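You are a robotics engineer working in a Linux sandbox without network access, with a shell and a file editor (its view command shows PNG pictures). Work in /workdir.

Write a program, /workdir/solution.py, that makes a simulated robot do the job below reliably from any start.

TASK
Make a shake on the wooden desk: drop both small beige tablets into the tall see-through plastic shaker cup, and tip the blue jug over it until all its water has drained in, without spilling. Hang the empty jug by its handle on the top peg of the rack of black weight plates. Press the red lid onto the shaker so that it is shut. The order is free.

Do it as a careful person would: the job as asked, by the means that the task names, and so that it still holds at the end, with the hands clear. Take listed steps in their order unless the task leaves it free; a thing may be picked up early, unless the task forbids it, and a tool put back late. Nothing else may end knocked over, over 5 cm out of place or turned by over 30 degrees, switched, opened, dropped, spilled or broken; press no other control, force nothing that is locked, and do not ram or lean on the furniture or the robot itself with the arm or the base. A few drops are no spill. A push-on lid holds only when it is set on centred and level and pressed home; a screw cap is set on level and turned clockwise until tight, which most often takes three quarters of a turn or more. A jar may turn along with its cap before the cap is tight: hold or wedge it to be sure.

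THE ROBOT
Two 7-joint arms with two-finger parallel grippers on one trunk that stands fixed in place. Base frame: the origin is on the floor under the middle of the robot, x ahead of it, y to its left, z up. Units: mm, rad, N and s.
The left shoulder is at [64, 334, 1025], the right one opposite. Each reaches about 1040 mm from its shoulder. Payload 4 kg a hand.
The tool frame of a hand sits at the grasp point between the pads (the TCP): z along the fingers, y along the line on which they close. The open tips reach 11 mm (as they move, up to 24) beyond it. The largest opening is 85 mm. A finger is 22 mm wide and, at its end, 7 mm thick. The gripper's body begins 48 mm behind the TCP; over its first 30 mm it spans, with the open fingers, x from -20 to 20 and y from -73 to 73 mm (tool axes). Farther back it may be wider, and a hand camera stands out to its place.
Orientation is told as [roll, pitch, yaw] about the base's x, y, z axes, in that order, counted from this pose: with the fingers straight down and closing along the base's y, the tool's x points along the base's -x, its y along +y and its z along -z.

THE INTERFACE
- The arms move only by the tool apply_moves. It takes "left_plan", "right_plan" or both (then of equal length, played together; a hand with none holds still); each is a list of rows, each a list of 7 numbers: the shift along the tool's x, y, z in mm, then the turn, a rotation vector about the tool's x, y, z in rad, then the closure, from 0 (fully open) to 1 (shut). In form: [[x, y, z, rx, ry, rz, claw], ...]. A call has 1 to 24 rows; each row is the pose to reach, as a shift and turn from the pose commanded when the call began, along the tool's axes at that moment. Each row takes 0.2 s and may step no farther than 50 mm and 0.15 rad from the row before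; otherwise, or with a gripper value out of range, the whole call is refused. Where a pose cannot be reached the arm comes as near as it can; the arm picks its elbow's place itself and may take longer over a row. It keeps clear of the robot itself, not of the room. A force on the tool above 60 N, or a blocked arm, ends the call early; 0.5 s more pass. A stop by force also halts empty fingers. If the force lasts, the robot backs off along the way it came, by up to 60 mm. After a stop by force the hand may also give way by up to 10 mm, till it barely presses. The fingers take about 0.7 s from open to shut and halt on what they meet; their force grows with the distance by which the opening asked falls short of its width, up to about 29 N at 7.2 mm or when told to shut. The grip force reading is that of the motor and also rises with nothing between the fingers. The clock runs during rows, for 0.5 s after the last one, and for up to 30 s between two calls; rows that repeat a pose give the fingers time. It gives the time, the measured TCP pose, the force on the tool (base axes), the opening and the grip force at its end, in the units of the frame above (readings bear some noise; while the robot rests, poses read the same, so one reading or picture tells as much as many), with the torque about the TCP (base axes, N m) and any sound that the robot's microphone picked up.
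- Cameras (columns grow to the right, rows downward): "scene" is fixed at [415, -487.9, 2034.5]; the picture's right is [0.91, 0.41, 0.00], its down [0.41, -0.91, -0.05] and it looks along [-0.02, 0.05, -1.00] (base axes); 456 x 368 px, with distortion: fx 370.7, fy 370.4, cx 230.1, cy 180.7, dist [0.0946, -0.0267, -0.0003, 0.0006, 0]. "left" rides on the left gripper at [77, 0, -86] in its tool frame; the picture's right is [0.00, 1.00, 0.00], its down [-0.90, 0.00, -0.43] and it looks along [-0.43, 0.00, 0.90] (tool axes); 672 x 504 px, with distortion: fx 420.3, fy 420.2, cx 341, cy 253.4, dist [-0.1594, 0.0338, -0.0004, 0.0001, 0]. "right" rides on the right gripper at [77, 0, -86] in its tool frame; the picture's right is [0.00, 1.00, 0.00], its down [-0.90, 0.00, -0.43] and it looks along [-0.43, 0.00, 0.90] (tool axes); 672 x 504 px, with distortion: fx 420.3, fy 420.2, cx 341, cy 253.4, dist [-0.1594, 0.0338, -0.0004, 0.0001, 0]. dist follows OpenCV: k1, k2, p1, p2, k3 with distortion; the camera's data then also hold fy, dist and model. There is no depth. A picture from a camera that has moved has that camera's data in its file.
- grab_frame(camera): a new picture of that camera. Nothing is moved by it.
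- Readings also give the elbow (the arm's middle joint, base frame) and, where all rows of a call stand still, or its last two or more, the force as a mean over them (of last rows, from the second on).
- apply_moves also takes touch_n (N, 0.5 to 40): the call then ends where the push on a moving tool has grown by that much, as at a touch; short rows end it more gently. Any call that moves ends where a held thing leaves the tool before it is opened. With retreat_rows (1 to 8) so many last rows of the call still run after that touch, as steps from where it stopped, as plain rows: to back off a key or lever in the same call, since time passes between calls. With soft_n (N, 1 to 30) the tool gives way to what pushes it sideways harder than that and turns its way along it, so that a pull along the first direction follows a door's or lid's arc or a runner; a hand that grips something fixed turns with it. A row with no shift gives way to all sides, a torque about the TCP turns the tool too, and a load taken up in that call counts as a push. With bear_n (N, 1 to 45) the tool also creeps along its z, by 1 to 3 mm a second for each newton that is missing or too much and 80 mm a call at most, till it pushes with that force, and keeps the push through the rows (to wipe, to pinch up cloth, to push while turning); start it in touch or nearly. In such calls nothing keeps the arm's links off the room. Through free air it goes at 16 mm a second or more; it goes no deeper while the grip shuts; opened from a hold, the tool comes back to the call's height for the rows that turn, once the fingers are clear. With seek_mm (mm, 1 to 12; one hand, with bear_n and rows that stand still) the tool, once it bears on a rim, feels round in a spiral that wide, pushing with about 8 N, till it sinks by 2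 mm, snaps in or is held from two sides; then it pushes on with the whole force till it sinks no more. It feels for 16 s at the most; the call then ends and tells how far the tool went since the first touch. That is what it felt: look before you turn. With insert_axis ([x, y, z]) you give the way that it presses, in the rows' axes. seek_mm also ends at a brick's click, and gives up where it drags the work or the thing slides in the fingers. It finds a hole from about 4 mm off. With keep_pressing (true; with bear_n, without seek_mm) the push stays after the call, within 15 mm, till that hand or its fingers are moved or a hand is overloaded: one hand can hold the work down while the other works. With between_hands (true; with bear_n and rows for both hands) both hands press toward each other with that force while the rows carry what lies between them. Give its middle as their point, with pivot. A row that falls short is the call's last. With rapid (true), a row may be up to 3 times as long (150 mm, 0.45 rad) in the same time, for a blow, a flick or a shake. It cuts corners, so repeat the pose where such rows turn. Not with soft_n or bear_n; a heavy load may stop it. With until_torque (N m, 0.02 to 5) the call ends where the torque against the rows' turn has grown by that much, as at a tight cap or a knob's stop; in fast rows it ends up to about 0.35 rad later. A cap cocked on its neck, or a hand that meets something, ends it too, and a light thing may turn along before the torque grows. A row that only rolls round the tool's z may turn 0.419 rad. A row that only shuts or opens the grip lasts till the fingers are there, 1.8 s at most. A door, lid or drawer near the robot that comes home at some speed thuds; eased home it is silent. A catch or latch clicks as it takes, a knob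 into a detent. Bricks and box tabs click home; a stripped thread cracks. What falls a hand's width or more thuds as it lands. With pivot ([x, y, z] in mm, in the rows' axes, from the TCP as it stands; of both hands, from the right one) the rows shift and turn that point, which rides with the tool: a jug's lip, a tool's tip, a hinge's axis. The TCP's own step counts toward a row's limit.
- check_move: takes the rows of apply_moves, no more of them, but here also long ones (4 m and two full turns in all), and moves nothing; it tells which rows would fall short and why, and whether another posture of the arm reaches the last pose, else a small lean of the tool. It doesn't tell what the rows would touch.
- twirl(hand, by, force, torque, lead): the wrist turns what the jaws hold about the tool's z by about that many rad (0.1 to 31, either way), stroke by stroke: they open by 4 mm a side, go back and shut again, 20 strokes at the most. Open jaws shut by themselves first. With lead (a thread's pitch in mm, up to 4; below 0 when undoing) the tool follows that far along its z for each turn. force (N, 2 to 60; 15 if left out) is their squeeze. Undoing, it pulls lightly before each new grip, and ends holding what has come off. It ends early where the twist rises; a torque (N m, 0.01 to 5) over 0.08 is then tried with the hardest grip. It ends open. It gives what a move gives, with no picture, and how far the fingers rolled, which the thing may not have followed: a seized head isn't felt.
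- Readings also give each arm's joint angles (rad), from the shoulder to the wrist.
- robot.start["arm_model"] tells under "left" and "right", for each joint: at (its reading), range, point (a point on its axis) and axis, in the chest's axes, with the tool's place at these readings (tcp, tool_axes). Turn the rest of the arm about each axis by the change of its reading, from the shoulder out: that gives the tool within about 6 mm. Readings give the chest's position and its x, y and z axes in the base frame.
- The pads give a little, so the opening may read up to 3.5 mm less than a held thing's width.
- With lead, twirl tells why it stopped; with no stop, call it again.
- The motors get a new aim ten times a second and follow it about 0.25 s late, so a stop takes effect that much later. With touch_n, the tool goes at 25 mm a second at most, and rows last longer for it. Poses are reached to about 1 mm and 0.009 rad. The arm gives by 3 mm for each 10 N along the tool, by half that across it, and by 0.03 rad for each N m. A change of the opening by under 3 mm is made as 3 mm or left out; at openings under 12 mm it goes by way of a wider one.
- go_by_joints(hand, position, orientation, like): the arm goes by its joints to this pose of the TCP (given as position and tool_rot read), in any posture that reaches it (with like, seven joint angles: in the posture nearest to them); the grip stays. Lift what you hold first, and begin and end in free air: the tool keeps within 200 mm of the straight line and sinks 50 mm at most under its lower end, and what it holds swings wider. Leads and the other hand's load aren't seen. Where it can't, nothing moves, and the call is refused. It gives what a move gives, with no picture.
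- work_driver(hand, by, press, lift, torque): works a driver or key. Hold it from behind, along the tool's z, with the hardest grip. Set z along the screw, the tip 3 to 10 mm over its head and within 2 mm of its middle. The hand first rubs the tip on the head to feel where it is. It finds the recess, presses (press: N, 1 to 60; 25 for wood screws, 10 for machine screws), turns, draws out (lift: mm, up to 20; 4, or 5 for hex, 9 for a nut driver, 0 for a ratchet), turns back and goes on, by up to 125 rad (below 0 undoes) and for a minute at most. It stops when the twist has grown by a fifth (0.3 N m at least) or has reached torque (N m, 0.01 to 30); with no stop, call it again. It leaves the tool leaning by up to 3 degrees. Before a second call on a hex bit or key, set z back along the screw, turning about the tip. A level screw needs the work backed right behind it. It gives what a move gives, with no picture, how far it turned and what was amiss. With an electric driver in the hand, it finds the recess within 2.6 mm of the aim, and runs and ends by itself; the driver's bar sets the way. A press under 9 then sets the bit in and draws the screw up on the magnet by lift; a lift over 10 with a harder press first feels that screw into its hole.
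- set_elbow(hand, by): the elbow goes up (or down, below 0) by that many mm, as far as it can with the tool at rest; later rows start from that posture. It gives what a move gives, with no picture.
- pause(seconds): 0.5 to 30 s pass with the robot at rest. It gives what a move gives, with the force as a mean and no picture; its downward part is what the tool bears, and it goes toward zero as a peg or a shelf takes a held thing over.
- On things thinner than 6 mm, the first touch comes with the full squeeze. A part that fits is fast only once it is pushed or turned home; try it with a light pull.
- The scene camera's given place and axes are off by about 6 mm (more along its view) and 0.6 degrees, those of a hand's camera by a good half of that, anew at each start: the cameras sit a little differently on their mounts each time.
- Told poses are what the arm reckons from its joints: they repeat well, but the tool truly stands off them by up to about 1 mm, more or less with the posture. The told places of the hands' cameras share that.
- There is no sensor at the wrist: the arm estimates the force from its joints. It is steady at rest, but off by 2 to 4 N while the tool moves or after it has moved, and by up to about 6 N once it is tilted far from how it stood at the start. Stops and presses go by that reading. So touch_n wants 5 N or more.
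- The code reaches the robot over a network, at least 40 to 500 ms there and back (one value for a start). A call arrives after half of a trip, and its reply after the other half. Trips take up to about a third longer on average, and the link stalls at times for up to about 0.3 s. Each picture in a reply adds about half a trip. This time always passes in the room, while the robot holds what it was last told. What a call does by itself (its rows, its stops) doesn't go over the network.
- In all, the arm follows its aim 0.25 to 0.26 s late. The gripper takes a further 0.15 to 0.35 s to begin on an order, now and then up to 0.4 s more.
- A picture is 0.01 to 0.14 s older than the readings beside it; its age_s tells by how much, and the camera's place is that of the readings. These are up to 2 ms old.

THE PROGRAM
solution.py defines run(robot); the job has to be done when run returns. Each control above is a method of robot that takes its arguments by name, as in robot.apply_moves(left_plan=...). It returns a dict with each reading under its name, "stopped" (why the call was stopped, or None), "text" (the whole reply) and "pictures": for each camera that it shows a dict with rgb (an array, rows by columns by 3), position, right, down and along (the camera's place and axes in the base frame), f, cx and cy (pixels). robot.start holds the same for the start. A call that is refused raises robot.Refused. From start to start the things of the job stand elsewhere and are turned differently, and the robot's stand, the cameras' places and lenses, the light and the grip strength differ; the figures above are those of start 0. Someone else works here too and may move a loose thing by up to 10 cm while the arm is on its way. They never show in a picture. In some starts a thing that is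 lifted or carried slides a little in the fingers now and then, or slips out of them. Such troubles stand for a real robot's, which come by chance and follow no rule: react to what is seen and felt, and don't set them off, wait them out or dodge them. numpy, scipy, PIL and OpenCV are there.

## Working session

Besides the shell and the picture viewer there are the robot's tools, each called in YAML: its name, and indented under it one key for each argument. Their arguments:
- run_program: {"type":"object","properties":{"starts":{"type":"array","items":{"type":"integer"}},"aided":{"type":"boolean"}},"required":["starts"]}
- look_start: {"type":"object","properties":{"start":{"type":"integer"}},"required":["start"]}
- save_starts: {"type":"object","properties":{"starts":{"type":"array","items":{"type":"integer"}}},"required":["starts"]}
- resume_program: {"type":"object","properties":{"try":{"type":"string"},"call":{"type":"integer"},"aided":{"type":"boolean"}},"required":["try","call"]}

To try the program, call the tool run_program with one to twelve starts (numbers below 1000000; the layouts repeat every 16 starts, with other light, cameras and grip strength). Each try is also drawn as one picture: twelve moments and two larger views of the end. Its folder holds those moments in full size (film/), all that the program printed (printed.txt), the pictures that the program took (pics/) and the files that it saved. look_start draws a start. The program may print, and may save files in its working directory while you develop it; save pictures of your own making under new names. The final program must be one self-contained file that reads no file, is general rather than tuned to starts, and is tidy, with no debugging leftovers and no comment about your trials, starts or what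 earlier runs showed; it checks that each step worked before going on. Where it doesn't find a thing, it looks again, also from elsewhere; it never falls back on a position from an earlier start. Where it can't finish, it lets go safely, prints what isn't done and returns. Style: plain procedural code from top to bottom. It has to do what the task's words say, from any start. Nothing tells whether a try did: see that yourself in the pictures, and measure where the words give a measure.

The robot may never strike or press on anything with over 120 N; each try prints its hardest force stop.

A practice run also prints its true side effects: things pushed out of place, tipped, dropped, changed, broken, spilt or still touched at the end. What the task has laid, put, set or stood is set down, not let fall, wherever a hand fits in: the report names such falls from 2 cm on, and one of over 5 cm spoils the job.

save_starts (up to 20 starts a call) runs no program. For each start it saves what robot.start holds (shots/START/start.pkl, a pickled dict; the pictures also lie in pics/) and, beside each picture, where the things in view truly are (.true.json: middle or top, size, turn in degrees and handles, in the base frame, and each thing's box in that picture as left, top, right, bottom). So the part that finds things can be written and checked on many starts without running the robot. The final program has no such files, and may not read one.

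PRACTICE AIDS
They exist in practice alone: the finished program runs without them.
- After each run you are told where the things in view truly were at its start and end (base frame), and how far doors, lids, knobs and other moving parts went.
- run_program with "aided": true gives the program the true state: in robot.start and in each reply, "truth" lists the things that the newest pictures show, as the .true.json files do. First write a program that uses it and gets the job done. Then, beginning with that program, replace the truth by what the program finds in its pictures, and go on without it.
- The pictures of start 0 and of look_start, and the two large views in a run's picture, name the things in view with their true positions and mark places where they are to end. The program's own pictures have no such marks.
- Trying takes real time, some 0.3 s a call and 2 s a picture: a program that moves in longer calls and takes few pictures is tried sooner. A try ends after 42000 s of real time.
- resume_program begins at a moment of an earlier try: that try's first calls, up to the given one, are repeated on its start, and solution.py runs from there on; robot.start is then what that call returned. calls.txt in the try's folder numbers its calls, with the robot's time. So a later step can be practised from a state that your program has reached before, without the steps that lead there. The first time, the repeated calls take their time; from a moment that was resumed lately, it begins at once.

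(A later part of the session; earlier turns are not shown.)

run_program:
  starts: [0,13]
  aided: true

```text
start 0: the program ran to its end; ended at 437 s after 213 calls; force stops 0; side effects: whey tablet broken; picture: runs/008_start0/film.png
truly, at the start (base frame, mm): whey tablet middle [417.0, -690.0, 788.0], turned 100.0 degrees; shaker top [317.0, -692.0, 788.0], turned 148.0 degrees; whey tablet middle [685.0, -702.0, 788.0], turned 35.0 degrees; milk jug middle [516.0, -723.0, 830.0], turned 141.0 degrees; shaker cup middle [317.0, -692.0, 855.0], turned 148.0 degrees; plate tree top peg top [635.0, -120.0, 1132.0], turned -90.0 degrees; weight plate middle [677.0, -120.0, 1117.0], turned -90.0 degrees; weight plate middle [703.0, -120.0, 1117.0], turned -90.0 degrees; weight plate middle [668.0, -120.0, 897.0], turned -90.0 degrees
truly, at the end (base frame, mm): whey tablet middle [324.0, -691.0, 796.0], turned -59.0 degrees; milk jug middle [601.0, -120.0, 1081.0], turned 90.0 degrees; shaker cup middle [319.0, -692.0, 855.0], turned 148.0 degrees; plate tree top peg top [635.0, -120.0, 1132.0], turned -90.0 degrees; shaker lid middle [319.0, -692.0, 947.0], turned 15.0 degrees
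truly, parts that move: spray booth lamp switch slides from 0 (shut) to 16 (open) mm: 0 at the start, 0 to 0 on the way, 0 at the end; spray booth fan switch slides from 0 (shut) to 16 (open) mm: 0 at the start, 0 to 0 on the way, 0 at the end; coin counter zero button slides from 0 (shut) to 2 (open) mm: -0 at the start, -0 to -0 on the way, -0 at the end; card shredder power switch slides from 0 (shut) to 16 (open) mm: 0 at the start, 0 to 0 on the way, 0 at the end
    [0.61, 0.5, 0.49, 0.49, 0.44]
    seen: 
  begin right 0/180 cost 0.4
#179 look right [0.8 0.8 0.1] ('jug', [601.0, -120.0, 1081.0], 90.0, 63)
      [0.54, 0.49, 0.45, 0.38, 0.27]
    seen: 
  begin right 0/180 cost 0.6
#182 look right [0.8 0.8 0.1] ('jug', [601.0, -120.0, 1081.0], 90.0, 63)
      [0.55, 0.51, 0.49, 0.47, 0.44]
    seen: 
  begin right 0/180 cost 0.1
#184 look right [0.8 0.8 0.2] ('jug', [601.0, -120.0, 1081.0], 90.0, 63)
      [0.78, 0.68, 0.66, 0.5, 0.49]
    seen: 
  begin right 0/180 cost 0.6
#189 look right [0.7 0.8 0.1] ('jug', [601.0, -120.0, 1081.0], 90.0, 63)
      [0.47, 0.43, 0.39, 0.35, 0.26]
    seen: 
  begin right 0/180 cost 1.0
#191 look right [0.7 0.8 0.2] ('jug', [601.0, -120.0, 1081.0], 90.0, 63)
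      [0.79, 0.63, 0.59, 0.54, 0.45]
    seen: 
  begin right 0/180 cost 1.0
#193 look right [0.7 0.8 0.1] ('jug', [601.0, -120.0, 1081.0], 90.0, 63)
      [0.63, 0.52, 0.5, 0.49, 0.34]
    seen: 
lid: cannot find: lid
===== recover [] t=397
  -- withdraw ['right'] t=397
#194 400.3 apply r rows13  desk[-308.1   60.   418.2] op85.3 F[ 1.6 -1.9 -1.8] slack0.57 gap80  
===== close_shaker [] t=400
  -- take ['lid'] t=400
  begin right 0/180 cost 0.3
#196 look right [0.8 0.8 0.1] ('jug', [601.0, -120.0, 1081.0], 90.0, 63)
      [0.6, 0.58, 0.45, 0.42, 0.37]
    seen: 
  begin right 0/180 cost 0.2
#198 look right [0.8 0.8 0.2] ('jug', [601.0, -120.0, 1081.0], 90.0, 63)
      [0.89, 0.52, 0.48, 0.31, 0.3]
    seen: cup [-518.9  -51.3] err[-0.9  1.7] moved0.1
  begin right 0/180 cost 0.5
#200 look right [0.8 0.8 0.1] ('jug', [601.0, -120.0, 1081.0], 90.0, 63)
      [0.56, 0.49, 0.47, 0.4, 0.4]
    seen: 
  begin right 0/180 cost 0.3
#202 look right [0.7 0.8 0.1] ('jug', [601.0, -120.0, 1081.0], 90.0, 63)
      [0.7, 0.6, 0.57, 0.47, 0.21]
    seen: 
  begin right 0/180 cost 0.6
#204 look right [0.7 0.8 0.1] ('jug', [601.0, -120.0, 1081.0], 90.0, 63)
      [0.51, 0.49, 0.43, 0.36, 0.35]
    seen: 
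  begin right 0/180 cost 1.1
#206 look right [0.7 0.8 0.1] ('jug', [601.0, -120.0, 1081.0], 90.0, 63)
      [0.51, 0.43, 0.38, 0.38, 0.3]
    seen: 
  begin right 0/180 cost 1.5
#208 look right [0.7 0.8 0.1] ('jug', [601.0, -120.0, 1081.0], 90.0, 63)
      [0.63, 0.52, 0.52, 0.41, 0.41]
    seen: 
lid: cannot find: lid
===== recover [] t=421
  -- withdraw ['right'] t=421
#209 423.5 apply r rows9  desk[-299.4   10.   465.5] op85.3 F[ 1.  -0.5 -2.3] slack0.16 gap80  
END ['hang', 'pour', 'tablet 1', 'tablet 2'] t=437 calls 213 pics 75 cpu 39

start 13: the program ran to its end; ended at 1663 s after 725 calls; force stops 0; side effects: whey tablet broken; whey tablet broken; picture: runs/008_start13/film.png
truly, at the start (base frame, mm): whey tablet middle [695.0, -175.0, 788.0], turned 155.0 degrees; shaker top [659.0, -289.0, 788.0], turned -22.0 degrees; whey tablet middle [983.0, 35.0, 788.0], turned 80.0 degrees; milk jug middle [825.0, -150.0, 830.0], turned -6.0 degrees; shaker cup middle [659.0, -289.0, 855.0], turned -22.0 degrees; plate tree top peg top [463.0, 364.0, 1132.0], turned -45.0 degrees; weight plate middle [493.0, 394.0, 1117.0], turned -45.0 degrees; weight plate middle [511.0, 412.0, 1117.0], turned -45.0 degrees; weight plate middle [487.0, 387.0, 897.0], turned -45.0 degrees
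truly, at the end (base frame, mm): whey tablet middle [704.0, -175.0, 788.0], turned 153.0 degrees; shaker top [659.0, -289.0, 788.0], turned -22.0 degrees; whey tablet middle [984.0, 32.0, 788.0], turned 81.0 degrees; milk jug middle [759.0, -127.0, 830.0], turned 163.0 degrees; shaker cup middle [659.0, -289.0, 855.0], turned -22.0 degrees; plate tree top peg top [463.0, 364.0, 1132.0], turned -45.0 degrees; weight plate middle [493.0, 394.0, 1117.0], turned -45.0 degrees; weight plate middle [511.0, 412.0, 1117.0], turned -45.0 degrees; weight plate middle [487.0, 387.0, 897.0], turned -45.0 degrees; primer can middle [290.0, -644.0, 851.0], turned 45.0 degrees; weight plate middle [509.0, 410.0, 897.0], turned -45.0 degrees; brush glass middle [403.0, -516.0, 822.0], turned 45.0 degrees
truly, parts that move: spray booth lamp switch slides from 0 (shut) to 16 (open) mm: 0 at the start, 0 to 0 on the way, 0 at the end; spray booth fan switch slides from 0 (shut) to 16 (open) mm: 0 at the start, 0 to 0 on the way, 0 at the end; coin counter zero button slides from 0 (shut) to 2 (open) mm: -0 at the start, -0 to -0 on the way, -0 at the end
r rows2  desk[-404.1  -33.4   26.8] op18.9 F[ 2.1  0.7 -0.7] slack1.24 gap80  
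#699 1611.3 apply r rows2  desk[-404.   -33.5   26.8] op50.8 F[ 2.5  0.7 -1.3] slack1.24 gap80  
#700 1614.5 apply r rows12  desk[-424.8  -27.8  109.4] op50.8 F[ 2.1  0.6 -2.6] slack1.20 gap80  
#701 look right [ 3.4 -3.6  0. ] 
      []
      [0.08]
      []
      [0.61]
    seen: tablet 2 [-400.8  -33.6] err[1.9 2.4] moved0.5
  begin right 165/15 cost 3.2
#703 1618.2 apply r rows2  desk[-425.5  -26.4  108.8] op85.0 F[ 3.   0.2 -1.5] slack1.20 gap80  
#704 look right [ 3.4 -3.6  0. ] 
      []
      [0.06]
      []
      [0.59]
    seen: tablet 2 [-401.   -33.8] err[1.9 2.1] moved0.3
#705 1621.7 apply r rows4  desk[-425.5  -26.4  108.8] op50.4 F[ 3.   0.  -1.7] slack1.20 gap80  
#706 1626.0 apply r rows14 touch desk[-403.9  -32.8   26.4] op50.4 F[ 0.5  0.4 -1.8] slack1.24 gap80  
#707 look right [ 3.4 -3.6  0. ] 
#708 1628.3 apply r rows2  desk[-403.6  -33.    26.8] op18.9 F[ 1.5  0.6 -0.1] slack1.24 gap80  
#709 1630.1 apply r rows2  desk[-403.9  -32.8   26.4] op50.8 F[ 1.1  0.3 -2.2] slack1.24 gap80  
#710 1633.2 apply r rows12  desk[-425.4  -27.1  109.1] op50.8 F[ 3.3  0.2 -1.7] slack1.20 gap80  
#711 look right [ 3.4 -3.6  0. ] 
      []
      [0.08]
      []
      [0.6]
    seen: tablet 2 [-400.8  -33. ] err[2.5 2.8] moved0.8
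  begin right 180/15 cost 3.2
#714 1638.8 apply r rows2  desk[-426.   -32.7  108.9] op85.0 F[ 3.2  1.6 -1.7] slack1.13 gap80  
#715 look right [ 0.2 -2.   3.7] 
      [0.66]
      [0.05]
      []
      [0.57]
    seen: tablet 2 [-402.4  -33.9] err[2. 1.] moved1.8
#716 1642.0 apply r rows4  desk[-427.2  -33.4  108.5] op50.4 F[ 2.8  1.4 -1.8] slack1.13 gap80  
#717 1646.3 apply r rows14 touch desk[-405.4  -33.3   26.1] op50.4 F[ 1.4 -0.4 -1.9] slack1.22 gap80  
#718 look right [ 0.2 -2.   3.7] 
#719 1648.5 apply r rows2  desk[-405.3  -33.5   26.9] op19.2 F[ 1.3 -0.2 -1.7] slack1.22 gap80  
#720 1650.0 apply r rows2  desk[-405.3  -33.5   26.9] op50.4 F[ 1.1 -0.2 -2. ] slack1.22 gap80  
#721 1653.1 apply r rows12  desk[-427.4  -34.1  109.1] op50.8 F[ 2.5 -0.9 -3. ] slack1.14 gap80  
#722 look right [ 0.2 -2.   3.7] 
      []
      [0.07]
      []
      [0.59]
    seen: tablet 2 [-402.6  -34.9] err[1.6 0.2] moved1.1
tablet 2: the tablet 2 could not be gripped
===== recover [] t=1653
  -- withdraw ['right'] t=1653
#723 1657.8 apply r rows16  desk[-450.9  -33.6  295.4] op50.8 F[ 2.7  0.  -2.9] slack0.66 gap80  
END ['pour'] t=1663 calls 725 pics 232 cpu 158
```

```bash
cd /workdir; sed -n 1,330p runs/008_start0/printed.txt | cut -c1-230 | grep -v '^      \[' | head -215
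```

```text
===== survey [] t=0
  begin left 0/180 cost 1.4
#3 look left [-3.9  1.1  0.2] 
  begin right 0/180 cost 1.3
#8 look right [ 9.   4.9 -9.3] 
  begin right 0/180 cost 0.3
#10 look right [ 9.   4.9 -9.3] 
      fit plates 0.81 [11.5  0.4  0. ]
    seen: tablet 1 [-150.9  -64.9] err[ 1.1 -1.9] moved-1.0 | tablet 2 [-425.2  -52.5] err[-5.2 -1.5] moved-1.0
    seen: cup [-524.9  -57.3] err[-4.9 -4.3] moved-1.0 | tablet 1 [-144.1  -65.6] err[ 7.9 -2.6] moved6.8 | tablet 2 [-420.8  -53.8] err[-0.8 -2.8] moved4.6
  begin right 0/180 cost 0.3
#12 look right [ 9.   4.9 -9.3] 
    seen: cup [-524.7  -48.5] err[-4.7  4.5] moved8.8 | jug [-308.9  -94.4] err[-1.8  1.7 -2. ] moved-1.0 | tablet 1 [-148.   -61.4] err[4.  1.6] moved5.7 | tablet 2 [-424.6  -48.7] err[-4.6  2.3] moved6.4
  begin right 0/180 cost 0.6
#14 look right [ 9.   4.9 -9.3] 
    seen: lid [-578.1 -225.5] err moved-1.0 | tablet 1 [-154.   -64.6] err[-2.  -1.6] moved6.8 | tablet 2 [-428.6  -52.9] err[-8.6 -1.9] moved5.8
===== drop_tablet ['tablet 1'] t=40
  -- take ['tablet 1'] t=40
  begin right 105/15 cost 1.8
#16 look right [-0.5  0.2  1.4] 
    seen: tablet 1 [-151.5  -60.2] err[0.5 2.8] moved5.0
#17 44.8 apply r rows4  desk[-158.2  -36.3  108.6] op50.5 F[-0.6 -1.1 -1.5] slack0.78 gap80  
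#18 49.0 apply r rows14 touch desk[-152.2  -57.2   27. ] op50.0 F[-0.7  0.2 -0.4] slack0.79 gap80  
#19 look right [-0.5  0.2  1.4] 
#20 50.5 apply r rows2  desk[-152.3  -57.2   27.2] op25.7 F[-1.1  0.4  0.3] slack0.79 gap80  
#21 52.8 apply r rows9  desk[-157.7  -35.6  108.9] op25.1 F[ 2.   0.5 -2.3] slack0.78 gap80  
#22 56.8 apply r rows16  desk[-297.1  -40.7  228.5] op25.1 F[ 1.4 -1.6 -1.1] slack0.68 gap80  
#23 60.6 apply r rows16  desk[-526.9  -49.1  227.9] op25.1 F[ 2.4  0.2 -0.1] slack0.81 gap80  
  brought the shaker cost 2.3 15
#24 look right [-0.5  0.2  1.4] 
    seen: cup [-518.8  -53.6] err[ 1.2 -0.6] moved7.8 | lid [-565.5 -221.2] err moved13.2
#25 63.8 apply r rows9 touch desk[-520.7  -54.3  182.6] op25.1 F[ 0.  -0.1 -1.1] slack0.90 gap80  
#26 65.4 apply r rows2  desk[-520.7  -54.3  182.6] op50.0 F[-0.1 -0.1 -0.8] slack0.90 gap80  heard: thud
#27 67.2 apply r rows6  desk[-520.9  -54.1  228.1] op50.0 F[ 0.4 -0.6  0.1] slack0.80 gap80  
#28 look right [-0.5  0.2  1.4] 
===== drop_tablet ['tablet 2'] t=67
  -- take ['tablet 2'] t=67
  begin right 135/0 cost 3.8
#31 75.5 apply r rows2  desk[-428.5  -52.9  110.2] op85.3 F[ 2.5 -1.7 -1.5] slack1.00 gap80  
#32 look right [ 0.8  0.8 -0.1] 
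    seen: tablet 2 [-420.2  -51. ] err[-0.2  0. ] moved8.6
#33 77.5 apply r rows4  desk[-420.6  -50.8  110.6] op50.5 F[-0.3 -0.2  0. ] slack0.99 gap80  
#34 81.7 apply r rows14 touch desk[-420.4  -51.2   25.6] op50.5 F[-1.   0.2  1.2] slack0.93 gap80  
#35 look right [ 0.8  0.8 -0.1] 
#36 83.3 apply r rows2  desk[-420.3  -51.3   26.1] op26.5 F[-1.   0.2  1.6] slack0.93 gap80  
#37 85.7 apply r rows9  desk[-420.3  -50.9  110.6] op26.5 F[ 0.3 -0.4 -0.2] slack0.99 gap80  
#38 89.0 apply r rows13  desk[-519.4  -53.7  237.1] op26.5 F[ 1.8 -0.3  0.8] slack0.76 gap80  
  brought the shaker cost 1.4 121
#39 look right [ 0.8  0.8 -0.1] 
    seen: cup [-520.   -53.5] err[ 0.  -0.5] moved1.1 | lid [-567.6 -218. ] err moved3.7
#40 91.9 apply r rows8 touch desk[-520.   -53.9  191.2] op26.5 F[-1.4  0.4  1. ] slack0.89 gap80  
#41 93.5 apply r rows2  desk[-519.9  -53.8  191.3] op50.5 F[-1.3  0.4  1. ] slack0.89 gap80  heard: thud
#42 95.2 apply r rows6  desk[-520.2  -53.5  236.6] op50.5 F[ 0.5 -2.1 -3.4] slack0.76 gap80  
#43 look right [ 0.8  0.8 -0.1] 
===== pour [] t=95
  -- take ['jug'] t=95
  begin right 0/30 cost 1.3
#46 102.9 apply r rows2  desk[-341.7  -66.2  162.4] op85.3 F[ 2.8 -0.8 -1.3] slack0.69 gap80  
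#47 look right [ 0.8  0.8 -0. ] 
    seen: jug [-307.4  -94. ] err[-0.8  1.6 -0.1] moved1.5
#48 104.8 apply r rows4  desk[-340.5  -66.9  162.7] op85.3 F[ 0.4  0.  -1.1] slack0.70 gap80  
#49 109.0 apply r rows14 touch desk[-308.3  -93.3   88.9] op85.3 F[-0.8 -0.3 -0.1] slack0.76 gap80  
#50 look right [0.8 0.8 0.1] 
#51 111.4 apply r rows2  desk[-308.6  -93.5   89.1] op61.6 F[-0.3 -1.5  3.5] slack0.76 gap80  
#52 113.3 apply r rows7  desk[-308.1  -93.7  108.7] op62.1 F[-1.  -1.8 -5.1] slack0.78 gap80  
#53 look right [0.8 0.8 0.1] ('jug', [519.0, -723.0, 838.0], 140.0, 1)
      fit jug 0.78 [ -5.7  -2.7 -12.9]
    grip change (tool axes) [-4.9 -0.2 12.3] [1.1 2.5 1.4] tilt 3.1
#54 117.8 apply r rows19  desk[-384.9  -95.5  263.4] op62.1 F[-1.1  0.1 -5.6] slack0.93 gap80  
#55 122.2 apply r rows19  desk[-611.8 -106.7  263.6] op62.1 F[-1.1  0.4 -4.8] slack0.45 gap80  
#56 look right [0.8 0.8 0.1] ('jug', [212.0, -752.0, 989.0], -153.0, 2)
    seen: cup [-521.3  -53.5] err[-1.3 -0.5] moved1.3
  -- tip ['right'] t=122
#57 look right [0.8 0.8 0.1] ('jug', [212.0, -751.0, 989.0], -153.0, 2)
      fit jug 0.89 [-2.1 -3.4 -2.2]
    grip change (tool axes) [-1.7 -0.1  1.8] [0.7 1.5 3. ] tilt 2.7
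    seen: cup [-521.3  -53.5] err[-1.3 -0.5] moved0.0
#58 125.3 apply r rows10  desk[-582.   -88.3  258.5] op62.1 F[-0.6  2.1 -2.5] slack0.65 gap80  
#59 look right [0.8 0.8 0.1] ('jug', [233.0, -741.0, 989.0], -150.0, 11)
      fit jug 0.80 [-1.3  0.5  0.1]
    grip change (tool axes) [-0.  -0.1 -0. ] [-0.4  0.7  0.1] tilt 11.1
    seen: cup [-520.1  -53.4] err[-0.1 -0.4] moved1.2 | lid [-568.8 -219.1] err moved1.6
#60 128.1 apply r rows10  desk[-562.7  -78.   246. ] op62.1 F[-0.6 -2.2 -2.3] slack0.77 gap80  
#61 look right [0.8 0.8 0.1] ('jug', [251.0, -732.0, 977.0], -150.0, 12)
      fit jug 0.58 [-19.1  -0.1   6.2]
      fit jug 0.80 [ 4.   1.7 -0.2]
    grip change (tool axes) [-1.1 -0.1  0. ] [-1.1 13.3  0.5] tilt 11.7
    seen: cup [-522.   -52.8] err[-2.   0.2] moved1.9 | lid [-569.7 -219.8] err moved1.1
#62 132.0 apply r rows15  desk[-558.7  -74.2  242. ] op61.6 F[ 1.5  0.  -4.1] slack0.78 gap80  
#63 look right [0.8 0.8 0.1] ('jug', [249.0, -730.0, 974.0], -153.0, 15)
      fit jug 0.59 [-30.2   0.1   4.8]
      fit jug 0.70 [-3.9  2.7 -0.2]
      fit jug 0.08 [-27.   -1.5   2.8]
      fit jug 0.69 [23.2  4.4  2.4]
      fit jug 0.07 [31.3  1.5 10.1]
    grip change (tool axes) [-0.7 -0.8  0.4] [-2.2 17.4  2.5] tilt 16.7
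#64 136.4 apply r rows18  desk[-552.5  -71.3  231.1] op61.6 F[ 1.9 -2.3 -3.6] slack0.69 gap80  
#65 look right [0.8 0.8 0.1] ('jug', [253.0, -729.0, 967.0], -152.0, 19)
      fit jug 0.73 [-43.2   0.5  10.9]
    grip change (tool axes) [-3.2  0.3  0. ] [-2.7 26.   1. ] tilt 19.0
#66 141.5 apply r rows22  desk[-547.1  -67.3  216.5] op60.8 F[-2.  -2.5 -3.5] slack0.52 gap80  
#67 look right [0.8 0.8 0.1] ('jug', [248.0, -730.0, 966.0], -157.0, 33)
      fit jug 0.11 [-31.3   1.    8. ]
      fit jug 0.10 [-6.4  3.8  3.9]
      fit jug 0.17 [-51.7  -1.3  16.2]
      fit jug 0.17 [-4.   1.8 -3.7]
      fit jug 0.06 [10.4  3.6 -0.1]
#68 145.7 apply r rows17  desk[-608.6 -102.7  265.3] op60.8 F[ 1.7 -2.8 -2.8] slack0.77 gap80  
pour: the jug does not sit in the fingers as it should
===== recover [] t=146
  -- withdraw ['right'] t=146
#69 148.9 apply r rows13  desk[-588.3  -90.5  403.3] op60.8 F[ 1.5 -1.5 -3.7] slack0.36 gap80  
#70 152.7 apply r rows16  desk[-453.3  -89.1  270.4] op60.8 F[-0.9 -1.7 -2. ] slack0.67 gap80  
#71 156.6 apply r rows16  desk[-318.4  -87.3  137.6] op60.8 F[ 2.2 -1.5 -3.9] slack0.90 gap80  
  brought set the jug down cost 2.7 90
  -- set_down ['right'] t=157
#72 look right [0.8 0.8 0.1] ('jug', [515.0, -730.0, 860.0], -126.0, 19)
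      fit jug 0.78 [-32.2  -0.8   4.5]
    grip change (tool axes) [-2.5  0.4  2.4] [-1.2 20.   0.7] tilt 20.1
#73 159.5 apply r rows11  desk[-317.5  -84.5  127.5] op60.8 F[ 3.7 -1.2 -3.6] slack0.92 gap80  
#74 161.7 apply r rows8 touch desk[-318.   -84.7  109.1] op60.8 F[ 0.2 -1.6 -2.2] slack0.95 gap80  
#75 164.6 apply r rows15 touch desk[-317.3  -84.1  102.9] op60.8 F[ 0.9  0.1 -4. ] slack0.96 gap80 stopped in row 12 (right hand): the force on the tool changed by as much as was asked; the commanded pose now lies on the row's lin
#76 166.0 apply r rows2  desk[-317.4  -84.2  103. ] op85.3 F[ 1.3 -0.5 -1.3] slack0.96 gap80  
#77 168.9 apply r rows12  desk[-287.5  -23.8  155.2] op85.3 F[ 2.1 -1.8 -2.2] slack0.76 gap80  
#78 look right [0.8 0.8 0.1] 
    seen: jug [-320.5  -90.6] err[  17.8   30.4 -175. ] moved0.8 | lid [-576.3 -224.8] err moved8.4
===== pour [] t=169
  -- take ['jug'] t=169
  begin right 0/30 cost 1.5
#81 look right [0.8 0.8 0.2] 
    seen: cup [-523.8  -52.4] err[-3.8  0.6] moved1.9 | jug [-319.2  -90.2] err[-0.7 -0.4  0.3] moved1.4
  -- withdraw ['right'] t=181
#82 184.3 apply r rows13  desk[-287.4  -33.6  301.3] op85.3 F[-0.7 -2.6 -2.2] slack0.37 gap80  
  begin right 340/15 cost 2.4
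#84 look right [0.8 0.8 0.1] 
    seen: jug [-320.1  -89.8] err[-1.8  0.1 -0.3] moved1.0
#85 196.4 apply r rows4  desk[-338.5 -102.2  168.5] op85.3 F[ 0.9 -1.3  0.6] slack0.63 gap80  
#86 200.7 apply r rows14 touch desk[-319.7  -89.9   86.1] op85.3 F[ 0.3 -1.5 -0.4] slack0.80 gap57  
#87 look right [0.8 0.8 0.1] 
#88 202.8 apply r rows2  desk[-319.9  -90.3   86.4] op62.4 F[0.9 0.7 0. ] slack0.80 gap57  
#89 204.8 apply r rows7  desk[-320.1  -90.1  106.6] op62.4 F[ 1.  -0.2 -4.3] slack0.76 gap68  
#90 look right [0.8 0.8 0.1] ('jug', [507.0, -744.0, 850.0], -125.0, 0)
      fit jug 0.83 [-0.1 -0.3 -0.2]
    grip change (tool axes) [-0.1 -0.1  0.1] [ 0.2  0.  -0. ] tilt 0.3
#91 209.1 apply r rows18  desk[-395.6  -94.   248.2] op62.4 F[-0.6 -0.4 -3.1] slack0.53 gap80  
#92 213.2 apply r rows18  desk[-613.7 -104.3  248.6] op62.4 F[ 0.8 -0.8 -3.8] slack0.65 gap80  
#93 look right [0.8 0.8 0.1] ('jug', [209.0, -753.0, 992.0], -149.0, 0)
    seen: cup [-522.3  -53.7] err[-2.3 -0.7] moved2.0 | lid [-568.7 -218.8] err moved9.8
  -- tip ['right'] t=213
#94 look right [0.8 0.8 0.1] ('jug', [209.0, -753.0, 992.0], -149.0, 0)
      fit jug 0.86 [-0.4  0.2 -0.1]
    grip change (tool axes) [-0.2 -0.   0. ] [-0.   0.4 -0.1] tilt 0.4
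    seen: cup [-522.3  -53.7] err[-2.3 -0.7] moved0.0 | lid [-568.8 -218.8] err moved0.1
#95 216.6 apply r rows10  desk[-584.5  -90.2  240.9] op62.4 F[-0.7 -0.7 -4.8] slack0.81 gap80  
#96 look right [0.8 0.8 0.1] ('jug', [231.0, -742.0, 989.0], -149.0, 12)
      fit jug 0.83 [-0.3  0.3 -0.5]
    grip change (tool axes) [-0.7 -0.   0.3] [-0.1  0.7 -0.1] tilt 11.4
    seen: cup [-521.3  -51.8] err[-1.3  1.2] moved2.1 | lid [-569.3 -219.3] err moved0.7
#97 219.5 apply r rows10  desk[-568.   -79.3  229.2] op62.4 F[ 1.3 -1.2 -3.9] slack0.86 gap80  
#98 look right [0.8 0.8 0.1] ('jug', [242.0, -734.0, 984.0], -150.0, 26)
      fit jug 0.75 [ 0.3  0.8 -0.8]
    grip change (tool axes) [-0.9 -0.3  0.6] [-0.7  0.5 -0.3] tilt 24.8
    seen: cup [-522.   -52.4] err[-2.   0.6] moved0.9 | lid [-569.8 -219.1] err moved0.5
#99 222.4 apply r rows10  desk[-563.1  -77.4  225. ] op62.4 F[ 3.5  0.6 -2.4] slack0.87 gap80  
#100 look right [0.8 0.8 0.1] ('jug', [242.0, -734.0, 988.0], -150.0, 39)
      fit jug 0.73 [-0.1 -0.4  0.5]
    grip change (tool axes) [ 0.7  0.  -0.4] [ 0.3 -0.4  0. ] tilt 38.2
#101 224.9 apply r rows9  desk[-561.5  -76.2  215.4] op62.4 F[ 1.6 -1.2 -3.6] slack0.85 gap80  
#102 look right [0.8 0.8 0.1] ('jug', [242.0, -735.0, 985.0], -150.0, 50)
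      fit jug 0.78 [-0.6 -0.3 -0.3]
    grip change (tool axes) [-0.5  0.1  0.2] [0.3 0.6 0.1] tilt 48.3
#103 227.6 apply r rows9  desk[-557.1  -73.8  206. ] op62.4 F[ 1.1 -0.5 -1.3] slack0.85 gap80  
#104 look right [0.8 0.8 0.1] ('jug', [245.0, -734.0, 983.0], -150.0, 59)
      fit jug 0.68 [-1.4  2.6 -0.4]
      fit jug 0.20 [1.8 2.  1.9]
      fit jug 0.64 [-22.4  10.3   2.9]
      fit jug 0.13 [21.4 -6.8  3. ]
      fit jug 0.55 [-42.8  17.5  12.3]
    grip change (tool axes) [-1.2 -0.1  0.2] [-1.4  2.2  0.2] tilt 58.6
#105 230.7 apply r rows12  desk[-549.   -70.   201.6] op62.1 F[-0.3  0.  -2.9] slack0.82 gap80  
#106 look right [0.8 0.8 0.1] ('jug', [253.0, -730.0, 988.0], -148.0, 71)
      fit jug 0.53 [-4.   0.8  0.2]
      fit jug 0.22 [ 8.9 -5.6  1.5]
      fit jug 0.55 [-25.9   8.7   3.6]
      fit jug 0.09 [10.1 -8.1  6. ]
      fit jug 0.53 [-44.1  15.5  13.1]
    grip change (tool axes) [-0.9  0.1 -0.1] [0.5 3.6 0.1] tilt 71.5
#107 234.6 apply r rows15  desk[-536.9  -63.   200.7] op62.1 F[-0.9 -0.9 -3.7] slack0.68 gap80  
#108 look right [0.8 0.8 0.1] ('jug', [270.0, -719.0, 1003.0], 23.0, 95)
      fit jug 0.53 [-0.  -1.8  3.1]
      fit jug 0.21 [ 6.8 -4.   1.1]
      fit jug 0.55 [-23.4   7.    3.2]
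      fit jug 0.08 [-10.8   6.5  -1.9]
      fit jug 0.52 [-41.6  13.9  11.7]
    grip change (tool axes) [ 0.6 -0.1 -0.5] [ 1.   0.7 -0.8] tilt 94.0
#109 237.7 apply r rows12  desk[-527.5  -56.8  202. ] op62.1 F[-2.5 -1.5 -1.7] slack0.60 gap80  
#110 look right [0.8 0.8 0.1] ('jug', [286.0, -709.0, 1014.0], 30.0, 111)
      fit jug 0.43 [ 0.8 -1.4 -0.1]
      fit jug 0.22 [8.  0.  4.5]
      fit jug 0.55 [-17.6   6.7   4.1]
      fit jug 0.05 [ 8.8  0.3 10.3]
      fit jug 0.24 [23.1 -8.   8.1]
    grip change (tool axes) [ 5.1  0.2 -1.5] [-0.1 -5.4  0.9] tilt 115.3
#111 240.0 apply r rows7  desk[-520.   -50.   205.6] op62.1 F[ 0.2 -3.1 -2.6] slack0.59 gap80  
#113 look right [0.8 0.8 0.1] ('jug', [298.0, -702.0, 1020.0], 29.0, 118)
      fit jug 0.57 [-1.8  0.7 -0.9]
      fit jug 0.63 [18.5 -6.7  0.5]
      fit jug 0.38 [-13.3   6.    9.1]
      fit jug 0.07 [ 6.6 -0.3  3.8]
      fit jug 0.37 [17.6 -3.2  6.5]
    grip change (tool axes) [-2.5  0.3  0.9] [ 0.3  3.4 -0. ] tilt 118.9
#114 247.5 apply r rows18  desk[-558.6  -74.2  206.2] op62.1 F[ 1.6 -0.9 -2.6] slack0.88 gap80  
#115 251.6 apply r rows18  desk[-611.1 -103.6  248.2] op62.1 F[ 0.   0.3 -2.7] slack0.68 gap80  
#116 look right [0.8 0.8 0.1] ('jug', [210.0, -753.0, 991.0], -149.0, 1)
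  brought set the jug down cost 1.4 70
```

View /workdir/runs/008_start0/film.png

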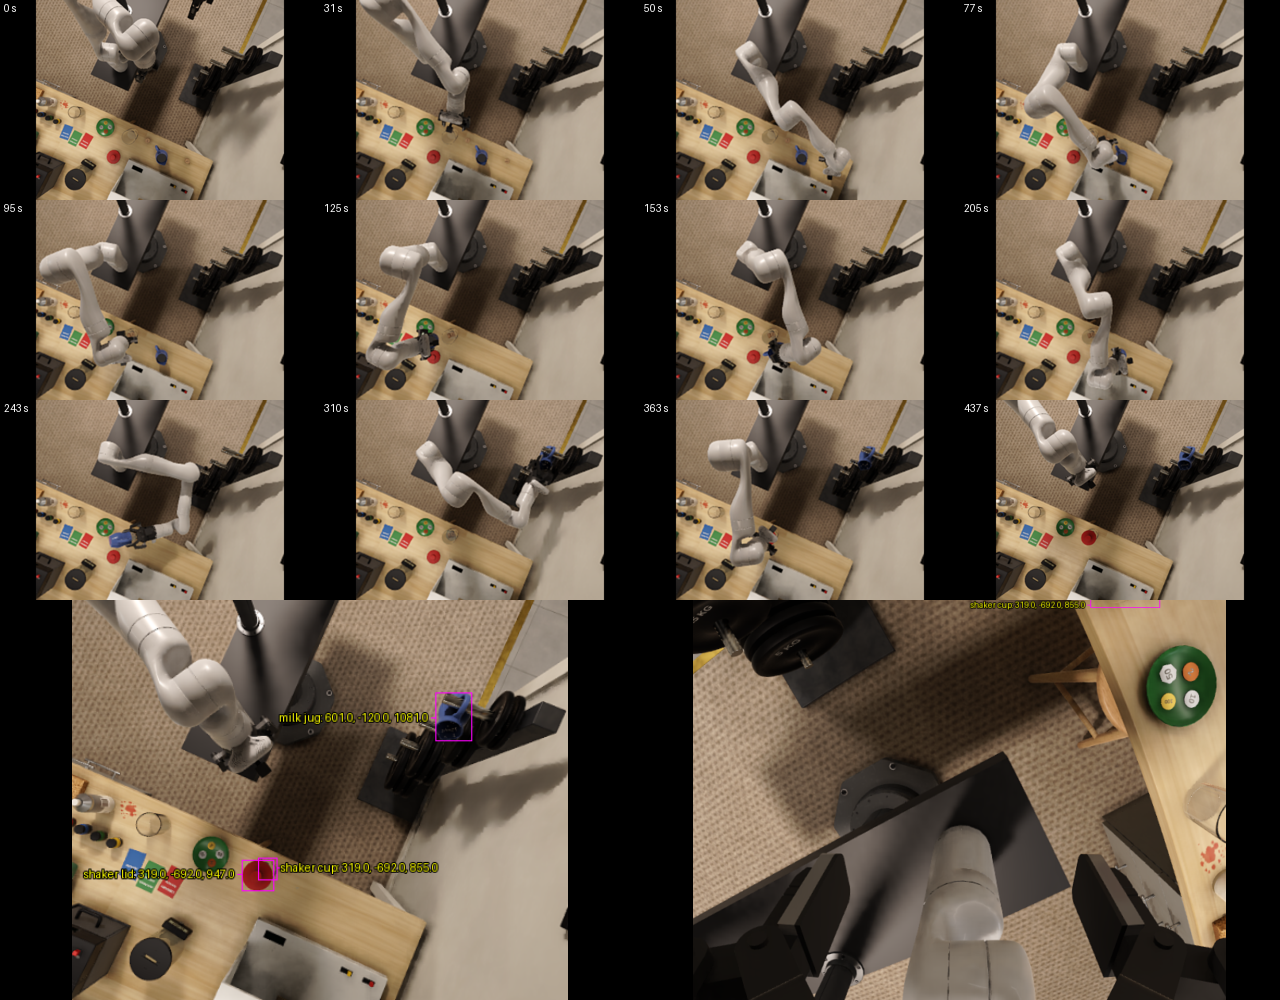

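```bash
cd /workdir; awk '/#116 look/,/#175/' runs/008_start0/printed.txt | cut -c1-250 | grep -v '^      \[\]' | head -130
```

```text
#116 look right [0.8 0.8 0.1] ('jug', [210.0, -753.0, 991.0], -149.0, 1)
  brought set the jug down cost 1.4 70
  -- set_down ['right'] t=258
#119 look right [0.8 0.8 0.1] ('jug', [479.0, -713.0, 861.0], -86.0, 3)
      fit jug 0.70 [-0.9 -0.2 -2.7]
      fit jug 0.77 [20.6 -7.9 -0.2]
    grip change (tool axes) [-1.7 -0.3  2.8] [0.1 1.5 0.1] tilt 1.6
#120 259.8 apply r rows4  desk[-359.7  -53.4  114.3] op61.3 F[ 0.3  0.3 -1.9] slack0.54 gap80  
#121 261.9 apply r rows8 touch desk[-359.6  -53.4   95.2] op61.3 F[ 0.9  0.8 -3. ] slack0.53 gap80  
#122 264.6 apply r rows15 touch desk[-359.3  -53.2   90. ] op61.3 F[ 1.5  0.8 -2. ] slack0.53 gap80 stopped in row 11 (right hand): the force on the tool changed by as much as was asked; the commanded pose now lies on the row's line, as far along as 
#123 266.1 apply r rows2  desk[-359.2  -53.4   90.1] op85.3 F[1.4 0.8 0.2] slack0.53 gap80  
#124 269.1 apply r rows12  desk[-361.2  -63.6  174.9] op85.3 F[-1.6 -1.5 -0.7] slack0.59 gap80  
#125 look right [0.7 0.8 0.1] 
      [0.86, 0.57, 0.49, 0.46, 0.31]
      [0.79]
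    seen: cup [-525.6  -51.6] err[-5.6  1.4] moved3.8 | jug [-359.9  -54.4] err[-0.8  0.2 -0.5] moved0.6
===== hang [] t=269
  -- take ['jug'] t=269
  begin right 160/15 cost 1.4
#128 look right [0.8 0.8 0.1] 
      [0.79, 0.63, 0.44, 0.24, 0.22]
      [0.73]
    seen: jug [-359.  -54.] err[ 0.2  0.5 -0.2] moved1.0
#129 282.1 apply r rows4  desk[-352.9  -32.6  168.9] op85.3 F[-0.6 -1.7 -2.2] slack0.51 gap80  
#130 286.2 apply r rows14 touch desk[-359.3  -53.7   86.3] op85.3 F[ 0.6 -1.7  0.9] slack0.64 gap80  
#131 look right [0.8 0.8 0.1] 
#132 288.7 apply r rows2  desk[-359.2  -53.6   86.6] op62.1 F[ 0.5 -1.   1.4] slack0.64 gap80  
#133 290.7 apply r rows7  desk[-359.1  -53.1  106.8] op62.1 F[-0.7 -2.3 -1.3] slack0.62 gap80  
#134 look right [0.8 0.8 0.1] ('jug', [480.0, -711.0, 850.0], -86.0, 0)
      fit jug 0.81 [ 0.1  0.4 -0.6]
    grip change (tool axes) [0.5 0.  0.8] [ 0.3 -0.5  0.2] tilt 0.6
#135 292.6 apply r rows6  desk[-359.8  -54.1  147.2] op62.1 F[ 1.6 -1.  -3.8] slack0.55 gap80  
  brought the peg cost 0.7 27
#139 look right [0.8 0.8 0.1] ('jug', [515.0, -121.0, 1085.0], 90.0, 64)
      fit jug 0.71 [ 0.3  0.5 -0.3]
    grip change (tool axes) [-0.5 -0.1  0.2] [0.3 0.3 0.2] tilt 64.3
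      fit peg 0.80 [-0.8  1.7 -0.2]
#140 305.8 apply r rows6  desk[-300.5  478.2  304.3] op62.1 F[-1.9  0.9 -0.7] slack0.64 gap80  
#141 look right [0.8 0.8 0.1] ('jug', [537.0, -119.0, 1085.0], 90.0, 64)
#142 310.2 apply r rows19 touch desk[-236.6  477.9  304.1] op62.1 F[-2.4  1.5 -2. ] slack0.63 gap80  
#143 look right [0.8 0.8 0.1] ('jug', [601.0, -119.0, 1085.0], 90.0, 64)
#144 313.2 apply r rows23 touch desk[-236.4  478.7  299.7] op62.1 F[-3.8  0.2 -0.2] slack0.64 gap80 stopped in row 12 (right hand): the force on the tool changed by as much as was asked; the commanded pose now lies on the row's line, as far along as 
#145 look right [0.8 0.8 0.1] ('jug', [602.0, -118.0, 1081.0], 91.0, 64)
#146 314.9 apply r rows2  desk[-236.4  478.8  299.8] op85.3 F[-2.1  0.   1.3] slack0.64 gap80  
#147 318.3 apply r rows14  desk[-244.2  395.3  317.2] op85.3 F[-2.8  1.1 -0.2] slack0.48 gap80  
#148 look right [0.8 0.8 0.1] ('jug', [601.0, -120.0, 1081.0], 90.0, 63)
===== close_shaker [] t=318
  -- take ['lid'] t=318
  begin right 240/0 cost 1.1
#151 look right [0.8 0.8 0.1] ('jug', [601.0, -120.0, 1081.0], 90.0, 63)
      [0.32, 0.31]
      [0.7, 0.07]
    seen: lid [-568.4 -220.8] err moved2.2
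#152 329.4 apply r rows4  desk[-568.  -220.5  123.8] op52.4 F[ 0.4 -0.1 -1. ] slack0.67 gap80  
#153 333.6 apply r rows14 touch desk[-568.4 -220.8   38.2] op52.4 F[ 0.3 -2.1  1.4] slack0.65 gap41  
#154 look right [0.8 0.8 0.1] ('jug', [601.0, -120.0, 1081.0], 90.0, 63)
#155 335.3 apply r rows2  desk[-568.4 -220.9   38.4] op31.6 F[ 0.3 -2.   1.6] slack0.65 gap41  
#156 337.6 apply r rows9  desk[-568.4 -221.2  118.7] op31.6 F[-0.1 -0.3 -1.9] slack0.67 gap77  
#157 look right [0.8 0.8 0.1] ('jug', [601.0, -120.0, 1081.0], 90.0, 63)
      fit lid 0.85 [0.4 0.9 2.2]
    grip change (tool axes) [ 0.8  0.3 -2.2] [0.5 0.4 0.1] tilt 0.8
#158 341.4 apply r rows15  desk[-525.7  -51.8  231.7] op31.6 F[-0.2 -0.1 -0.8] slack0.71 gap80  
  brought the shaker cost 0.1 1
#159 look right [0.8 0.8 0.1] ('jug', [601.0, -120.0, 1081.0], 90.0, 63)
      [0.87, 0.41, 0.4, 0.36, 0.34]
    seen: cup [-519.   -51.2] err[1.  1.8] moved6.6
#160 look right [0.8 0.8 0.1] ('jug', [601.0, -120.0, 1081.0], 90.0, 63)
      fit lid 0.84 [ 0.1 -0.  -0.2]
    grip change (tool axes) [0.2 0.1 0.2] [-0.  -0.3  0.1] tilt 0.5
      [0.86, 0.4, 0.4, 0.38, 0.35]
    seen: cup [-519.   -51.3] err[1.  1.7] moved0.1
#161 344.0 apply r rows7  desk[-519.2  -52.1  206.8] op31.6 F[ 0.8  0.1 -1.7] slack0.71 gap80  
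#162 look right [0.8 0.8 0.1] ('jug', [601.0, -120.0, 1081.0], 90.0, 63)
      fit lid 0.89 [0.  0.1 0.2]
    grip change (tool axes) [-0.  -0.1 -0.2] [-0.1  0.2  0.1] tilt 0.4
      [0.39]
    seen: 
#163 345.8 apply r rows5  desk[-519.4  -52.3  191.8] op31.6 F[0.1 1.  0.9] slack0.71 gap80  
#164 look right [0.8 0.8 0.1] ('jug', [601.0, -120.0, 1081.0], 90.0, 63)
#165 347.9 apply r rows16 touch desk[-519.4  -52.4  191.2] op31.6 F[1.9 0.9 2.2] slack0.71 gap80 stopped in row 7 (right hand): the force on the tool changed by as much as was asked; the commanded pose now lies on the row's line, as far along as the 
#166 look right [0.8 0.8 0.1] ('jug', [601.0, -120.0, 1081.0], 90.0, 63)
#167 351.7 apply r rows15  desk[-518.8  -53.3  188.5] op31.6 F[-2.7  4.6 40.7] slack0.72 gap80  heard: snap
time_s: 351.7
left_position: [211.6, 412.7, 1134.6]
left_tool_rot: [0.005, 0.143, -2.639]
left_force: [0.3, 1.4, -0.9]
left_mean force: [0.34, 1.35, -0.75]
left_moment: [-0.22, 0.17, -0.14]
left_opening: 85.3
left_grip_force: 0.2
left_joint angles: [-0.463, -0.452, 0.019, 1.902, 0.009, 1.548, -0.021]
left_elbow: [-107.3, 253.1, 1403.0]
right_position: [318.2, -692.3, 968.5]
right_tool_rot: [0.011, -0.016, -1.831]
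right_force: [-2.7, 4.6, 40.7]
right_mean force: [-2.25, 4.22, 34.75]
right_moment: [0.67, 0.48, -0.01]
right_opening: 31.6
right_grip_force: 28.5
right_joint angles: [-0.812, 0.386, 0.197, 1.644, -0.077, 1.105, 2.337]
right_elbow: [166.0, -449.0, 1414.0]
right joints allow a turn about the tool's z of: [6.283, -1.92]
chest position: [-0.6, 1.1, 1024.8]
chest axes: [[1.0, 0.0, 0.0005], [0.0, 1.0, -0.001], [-0.0005, 0.001, 1.0]]
heard: snap
#168 look right [0.8 0.8 0.1] ('jug', [601.0, -120.0, 1081.0], 90.0, 63)
#169 354.0 apply r rows2  desk[-518.9  -53.4  188.6] op52.4 F[ 0.6 -1.9 -1.4] slack0.72 gap80  
#170 356.6 apply r rows10  desk[-519.5  -52.4  227.2] op51.6 F[-0.8 -0.5 -0.4] slack0.73 gap80  
lid: the right hand stopped short: out of reach
===== recover [] t=357
  -- withdraw ['right'] t=357
#171 359.7 apply r rows13  desk[-520.4  -51.6  366.8] op51.6 F[ 0.2 -0.8 -0.1] slack0.38 gap80  
===== close_shaker [] t=360
  -- take ['lid'] t=360
  begin right 240/0 cost 0.4
#173 363.1 apply r rows2  desk[-518.3  -51.6  275.5] op85.3 F[ 0.6 -1.8 -0.4] slack0.67 gap80  
#174 look right [0.8 0.8 0.1] ('jug', [601.0, -120.0, 1081.0], 90.0, 63)
      [0.65, 0.59, 0.56, 0.54, 0.42]
    seen: 
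  -- withdraw ['right'] t=363
#175 366.2 apply r rows10  desk[-518.7  -51.7  375.5] op85.3 F[-2.4  0.9 -0.3] slack0.35 gap80  
```

```bash
cd /workdir; grep -v '^      \[' runs/008_start13/printed.txt | cut -c1-200 | head -62;  grep -n -E '^(=====|[a-z])' runs/008_start13/printed.txt | cut -c1-120 | tr '\n' ';'
```

```text
===== survey [] t=0
  begin left 0/180 cost 1.2
#4 look left [ 4.1 -2.5 -3.5] 
  begin left 0/180 cost 0.4
#6 look left [ 4.1 -2.5 -3.5] 
  begin left 0/180 cost 0.1
#8 look left [ 4.1 -2.5 -3.5] 
      fit plates 0.89 [ 8.6 -1.6  0. ]
    seen: jug [-313.1  -84.9] err[-2.3  1.1  0.2] moved-1.0 | tablet 1 [-61.3 -78.7] err[-4.7 -0. ] moved-1.0 | tablet 2 [-410.2  -25.2] err[-1.6  1.7] moved-1.0
    seen: cup [-517.2  -80.2] err[-2.6  1.2] moved-1.0 | jug [-312.3  -86.4] err[-0.8  0.3 -0.5] moved1.6 | lid [-558.4 -218.6] err moved-1.0 | tablet 2 [-411.4  -25.2] err[-2.5  0.8] moved1.2
===== drop_tablet ['tablet 1'] t=23
  -- take ['tablet 1'] t=23
  begin left 135/60 cost 4.1
#11 look left [ 4.1 -2.5 -3.5] 
    seen: tablet 1 [-58.8 -81.2] err[-1.2  0. ] moved3.6
#12 34.2 apply l rows4  desk[-118.1  -22.    65.6] op50.4 F[-0.4 -1.   0.8] slack0.89 gap80  
#13 38.8 apply l rows14 touch desk[-66.1 -73.8  21.9] op50.4 F[-0.2 -2.3  1.2] slack0.52 gap80  
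#14 look left [ 4.1 -2.5 -3.5] 
#15 40.9 apply l rows2  desk[-66.2 -74.   23.1] op18.5 F[-0.2 -2.2  1.7] slack0.52 gap80  
#16 42.4 apply l rows2  desk[-66.4 -74.   22.7] op49.7 F[ 0.7 -2.6  0.8] slack0.52 gap80  
#17 45.5 apply l rows12  desk[-118.1  -22.    65.5] op49.7 F[ 0.4 -1.2 -0.4] slack0.88 gap80  
#18 look left [ 4.1 -2.5 -3.5] 
    seen: tablet 1 [-67.2 -73.5] err[-13.5  -0.4] moved11.4
  begin left 135/60 cost 3.8
#20 49.2 apply l rows2  desk[-127.   -14.2   65.4] op85.0 F[ 1.2 -1.3  0.3] slack0.92 gap80  
#21 look left [ 4.1 -2.5 -3.5] 
    seen: tablet 1 [-67.6 -73.6] err[-13.8  -0.8] moved0.5
#22 52.3 apply l rows4  desk[-127.1  -14.2   65.5] op50.4 F[ 1.2 -1.3  0.2] slack0.92 gap80  
#23 56.7 apply l rows14 touch desk[-74.9 -65.8  21.6] op50.4 F[-1.  -1.5  0.9] slack0.62 gap80  
#24 look left [ 4.1 -2.5 -3.5] 
#25 58.8 apply l rows2  desk[-75.4 -66.3  22.4] op16.8 F[-0.8 -1.6  1.2] slack0.62 gap80  
#26 60.5 apply l rows2  desk[-75.4 -66.3  22.4] op50.4 F[-0.8 -1.6  0.9] slack0.62 gap80  
#27 63.6 apply l rows12  desk[-127.2  -14.7   64.9] op50.4 F[-0.1 -1.3  0.9] slack0.92 gap80  
#28 look left [ 4.1 -2.5 -3.5] 
    seen: tablet 1 [-68.1 -73.7] err[-14.1  -0.2] moved0.5
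  begin left 135/60 cost 3.8
#30 67.0 apply l rows2  desk[-127.2  -14.8   65.1] op85.0 F[-0.2 -1.5  1.5] slack0.92 gap80  
#31 look left [ 4.1 -2.5 -3.4] 
    seen: tablet 1 [-68.  -73.7] err[-14.   -0.1] moved0.1
#32 70.0 apply l rows4  desk[-127.2  -14.8   65.1] op50.4 F[-0.1 -1.3  1.5] slack0.92 gap80  
#33 74.3 apply l rows14 touch desk[-75.5 -66.2  22.1] op50.4 F[-0.3 -1.8  0.8] slack0.62 gap80  
#34 look left [ 4.1 -2.5 -3.4] 
#35 76.4 apply l rows2  desk[-75.8 -66.3  23. ] op16.8 F[-0.6 -1.8  0.9] slack0.62 gap80  
#36 77.9 apply l rows2  desk[-75.6 -66.3  23. ] op50.4 F[-0.5 -2.   0.7] slack0.62 gap80  
#37 81.3 apply l rows12  desk[-127.8  -15.    64.9] op50.4 F[ 0.2 -1.4 -0.4] slack0.91 gap80  
#38 look left [ 4.1 -2.5 -3.4] 
    seen: tablet 1 [-60.1 -82.5] err[-2.2 -0.8] moved11.8
  begin left 120/60 cost 4.0
#41 88.5 apply l rows2  desk[-102.3   -9.7   65.2] op85.0 F[-0.7 -0.7 -0.9] slack0.77 gap80  
#42 look left [ 4.1 -2.5 -3.4] 
    seen: 
  -- withdraw ['left'] t=88
#43 92.7 apply l rows12  desk[-121.7   23.5  187.8] op85.0 F[-0.2 -1.8  0.1] slack1.03 gap80  
  begin left 0/180 cost 0.9
#45 look left [ 4.1 -2.5 -3.5] 
    seen: cup [-516.5  -80. ] err[-2.2  1.8] moved0.8 | jug [-312.3  -85.7] err[-1.2  0.8 -0.3] moved0.6 | lid [-558.  -218.2] err moved0.6 | tablet 2 [-411.2  -25.2] err[-2.3  0.9] moved0.2
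  begin left 0/180 cost 0.1
#47 look left [ 4.2 -2.5 -3.5] 
    seen: cup [-515.4  -78.9] err[-2.2  3.4] moved1.6 | jug [-313.1  -85.1] err[-2.2  0.9 -0. ] moved1.0 | lid [-558.5 -218.2] err moved0.5 | tablet 1 [-65.  -72.6] err[-12.6   2.8] moved-1.0 | tablet
  begin left 135/60 cost 3.9
#49 look left [ 4.2 -2.5 -3.6] 
    seen: tablet 1 [-68.7 -73.8] err[-14.4  -0.7] moved3.9
1:===== survey [] t=0;19:===== drop_tablet ['tablet 1'] t=23;123:tablet 1: the tablet 1 could not be gripped;124:===== recover [] t=117;127:===== drop_tablet ['tablet 1'] t=121;207:tablet 1: the tablet 1 could not be gripped;208:===== recover [] t=188;211:===== drop_tablet ['tablet 1'] t=192;314:tablet 1: the tablet 1 could not be gripped;315:===== recover [] t=264;318:===== drop_tablet ['tablet 2'] t=267;419:tablet 2: the tablet 2 could not be gripped;420:===== recover [] t=359;423:===== drop_tablet ['tablet 2'] t=364;525:tablet 2: the tablet 2 could not be gripped;526:===== recover [] t=454;529:===== drop_tablet ['tablet 2'] t=459;631:tablet 2: the tablet 2 could not be gripped;632:===== recover [] t=550;635:===== pour [] t=554;778:===== hang [] t=705;853:hang: the jug could not be gripped;854:===== recover [] t=801;857:===== hang [] t=803;939:hang: the jug could not be gripped;940:===== recover [] t=909;943:===== hang [] t=911;1025:hang: the jug could not be gripped;1026:===== recover [] t=1018;1029:===== drop_tablet ['tablet 1'] t=1020;1146:tablet 1: the tablet 1 could not be gripped;1147:===== recover [] t=1128;1150:===== drop_tablet ['tablet 1'] t=1132;1270:tablet 1: cannot find: tablet 1;1271:===== recover [] t=1235;1274:===== drop_tablet ['tablet 1'] t=1238;1417:tablet 1: cannot find: tablet 1;1418:===== recover [] t=1363;1421:===== drop_tablet ['tablet 2'] t=1367;1522:tablet 2: the tablet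 2 could not be gripped;1523:===== recover [] t=1459;1526:===== drop_tablet ['tablet 2'] t=1464;1628:tablet 2: the tablet 2 could not be gripped;1629:===== recover [] t=1554;1632:===== drop_tablet ['tablet 2'] t=1558;1734:tablet 2: the tablet 2 could not be gripped;1735:===== recover [] t=1653;
```

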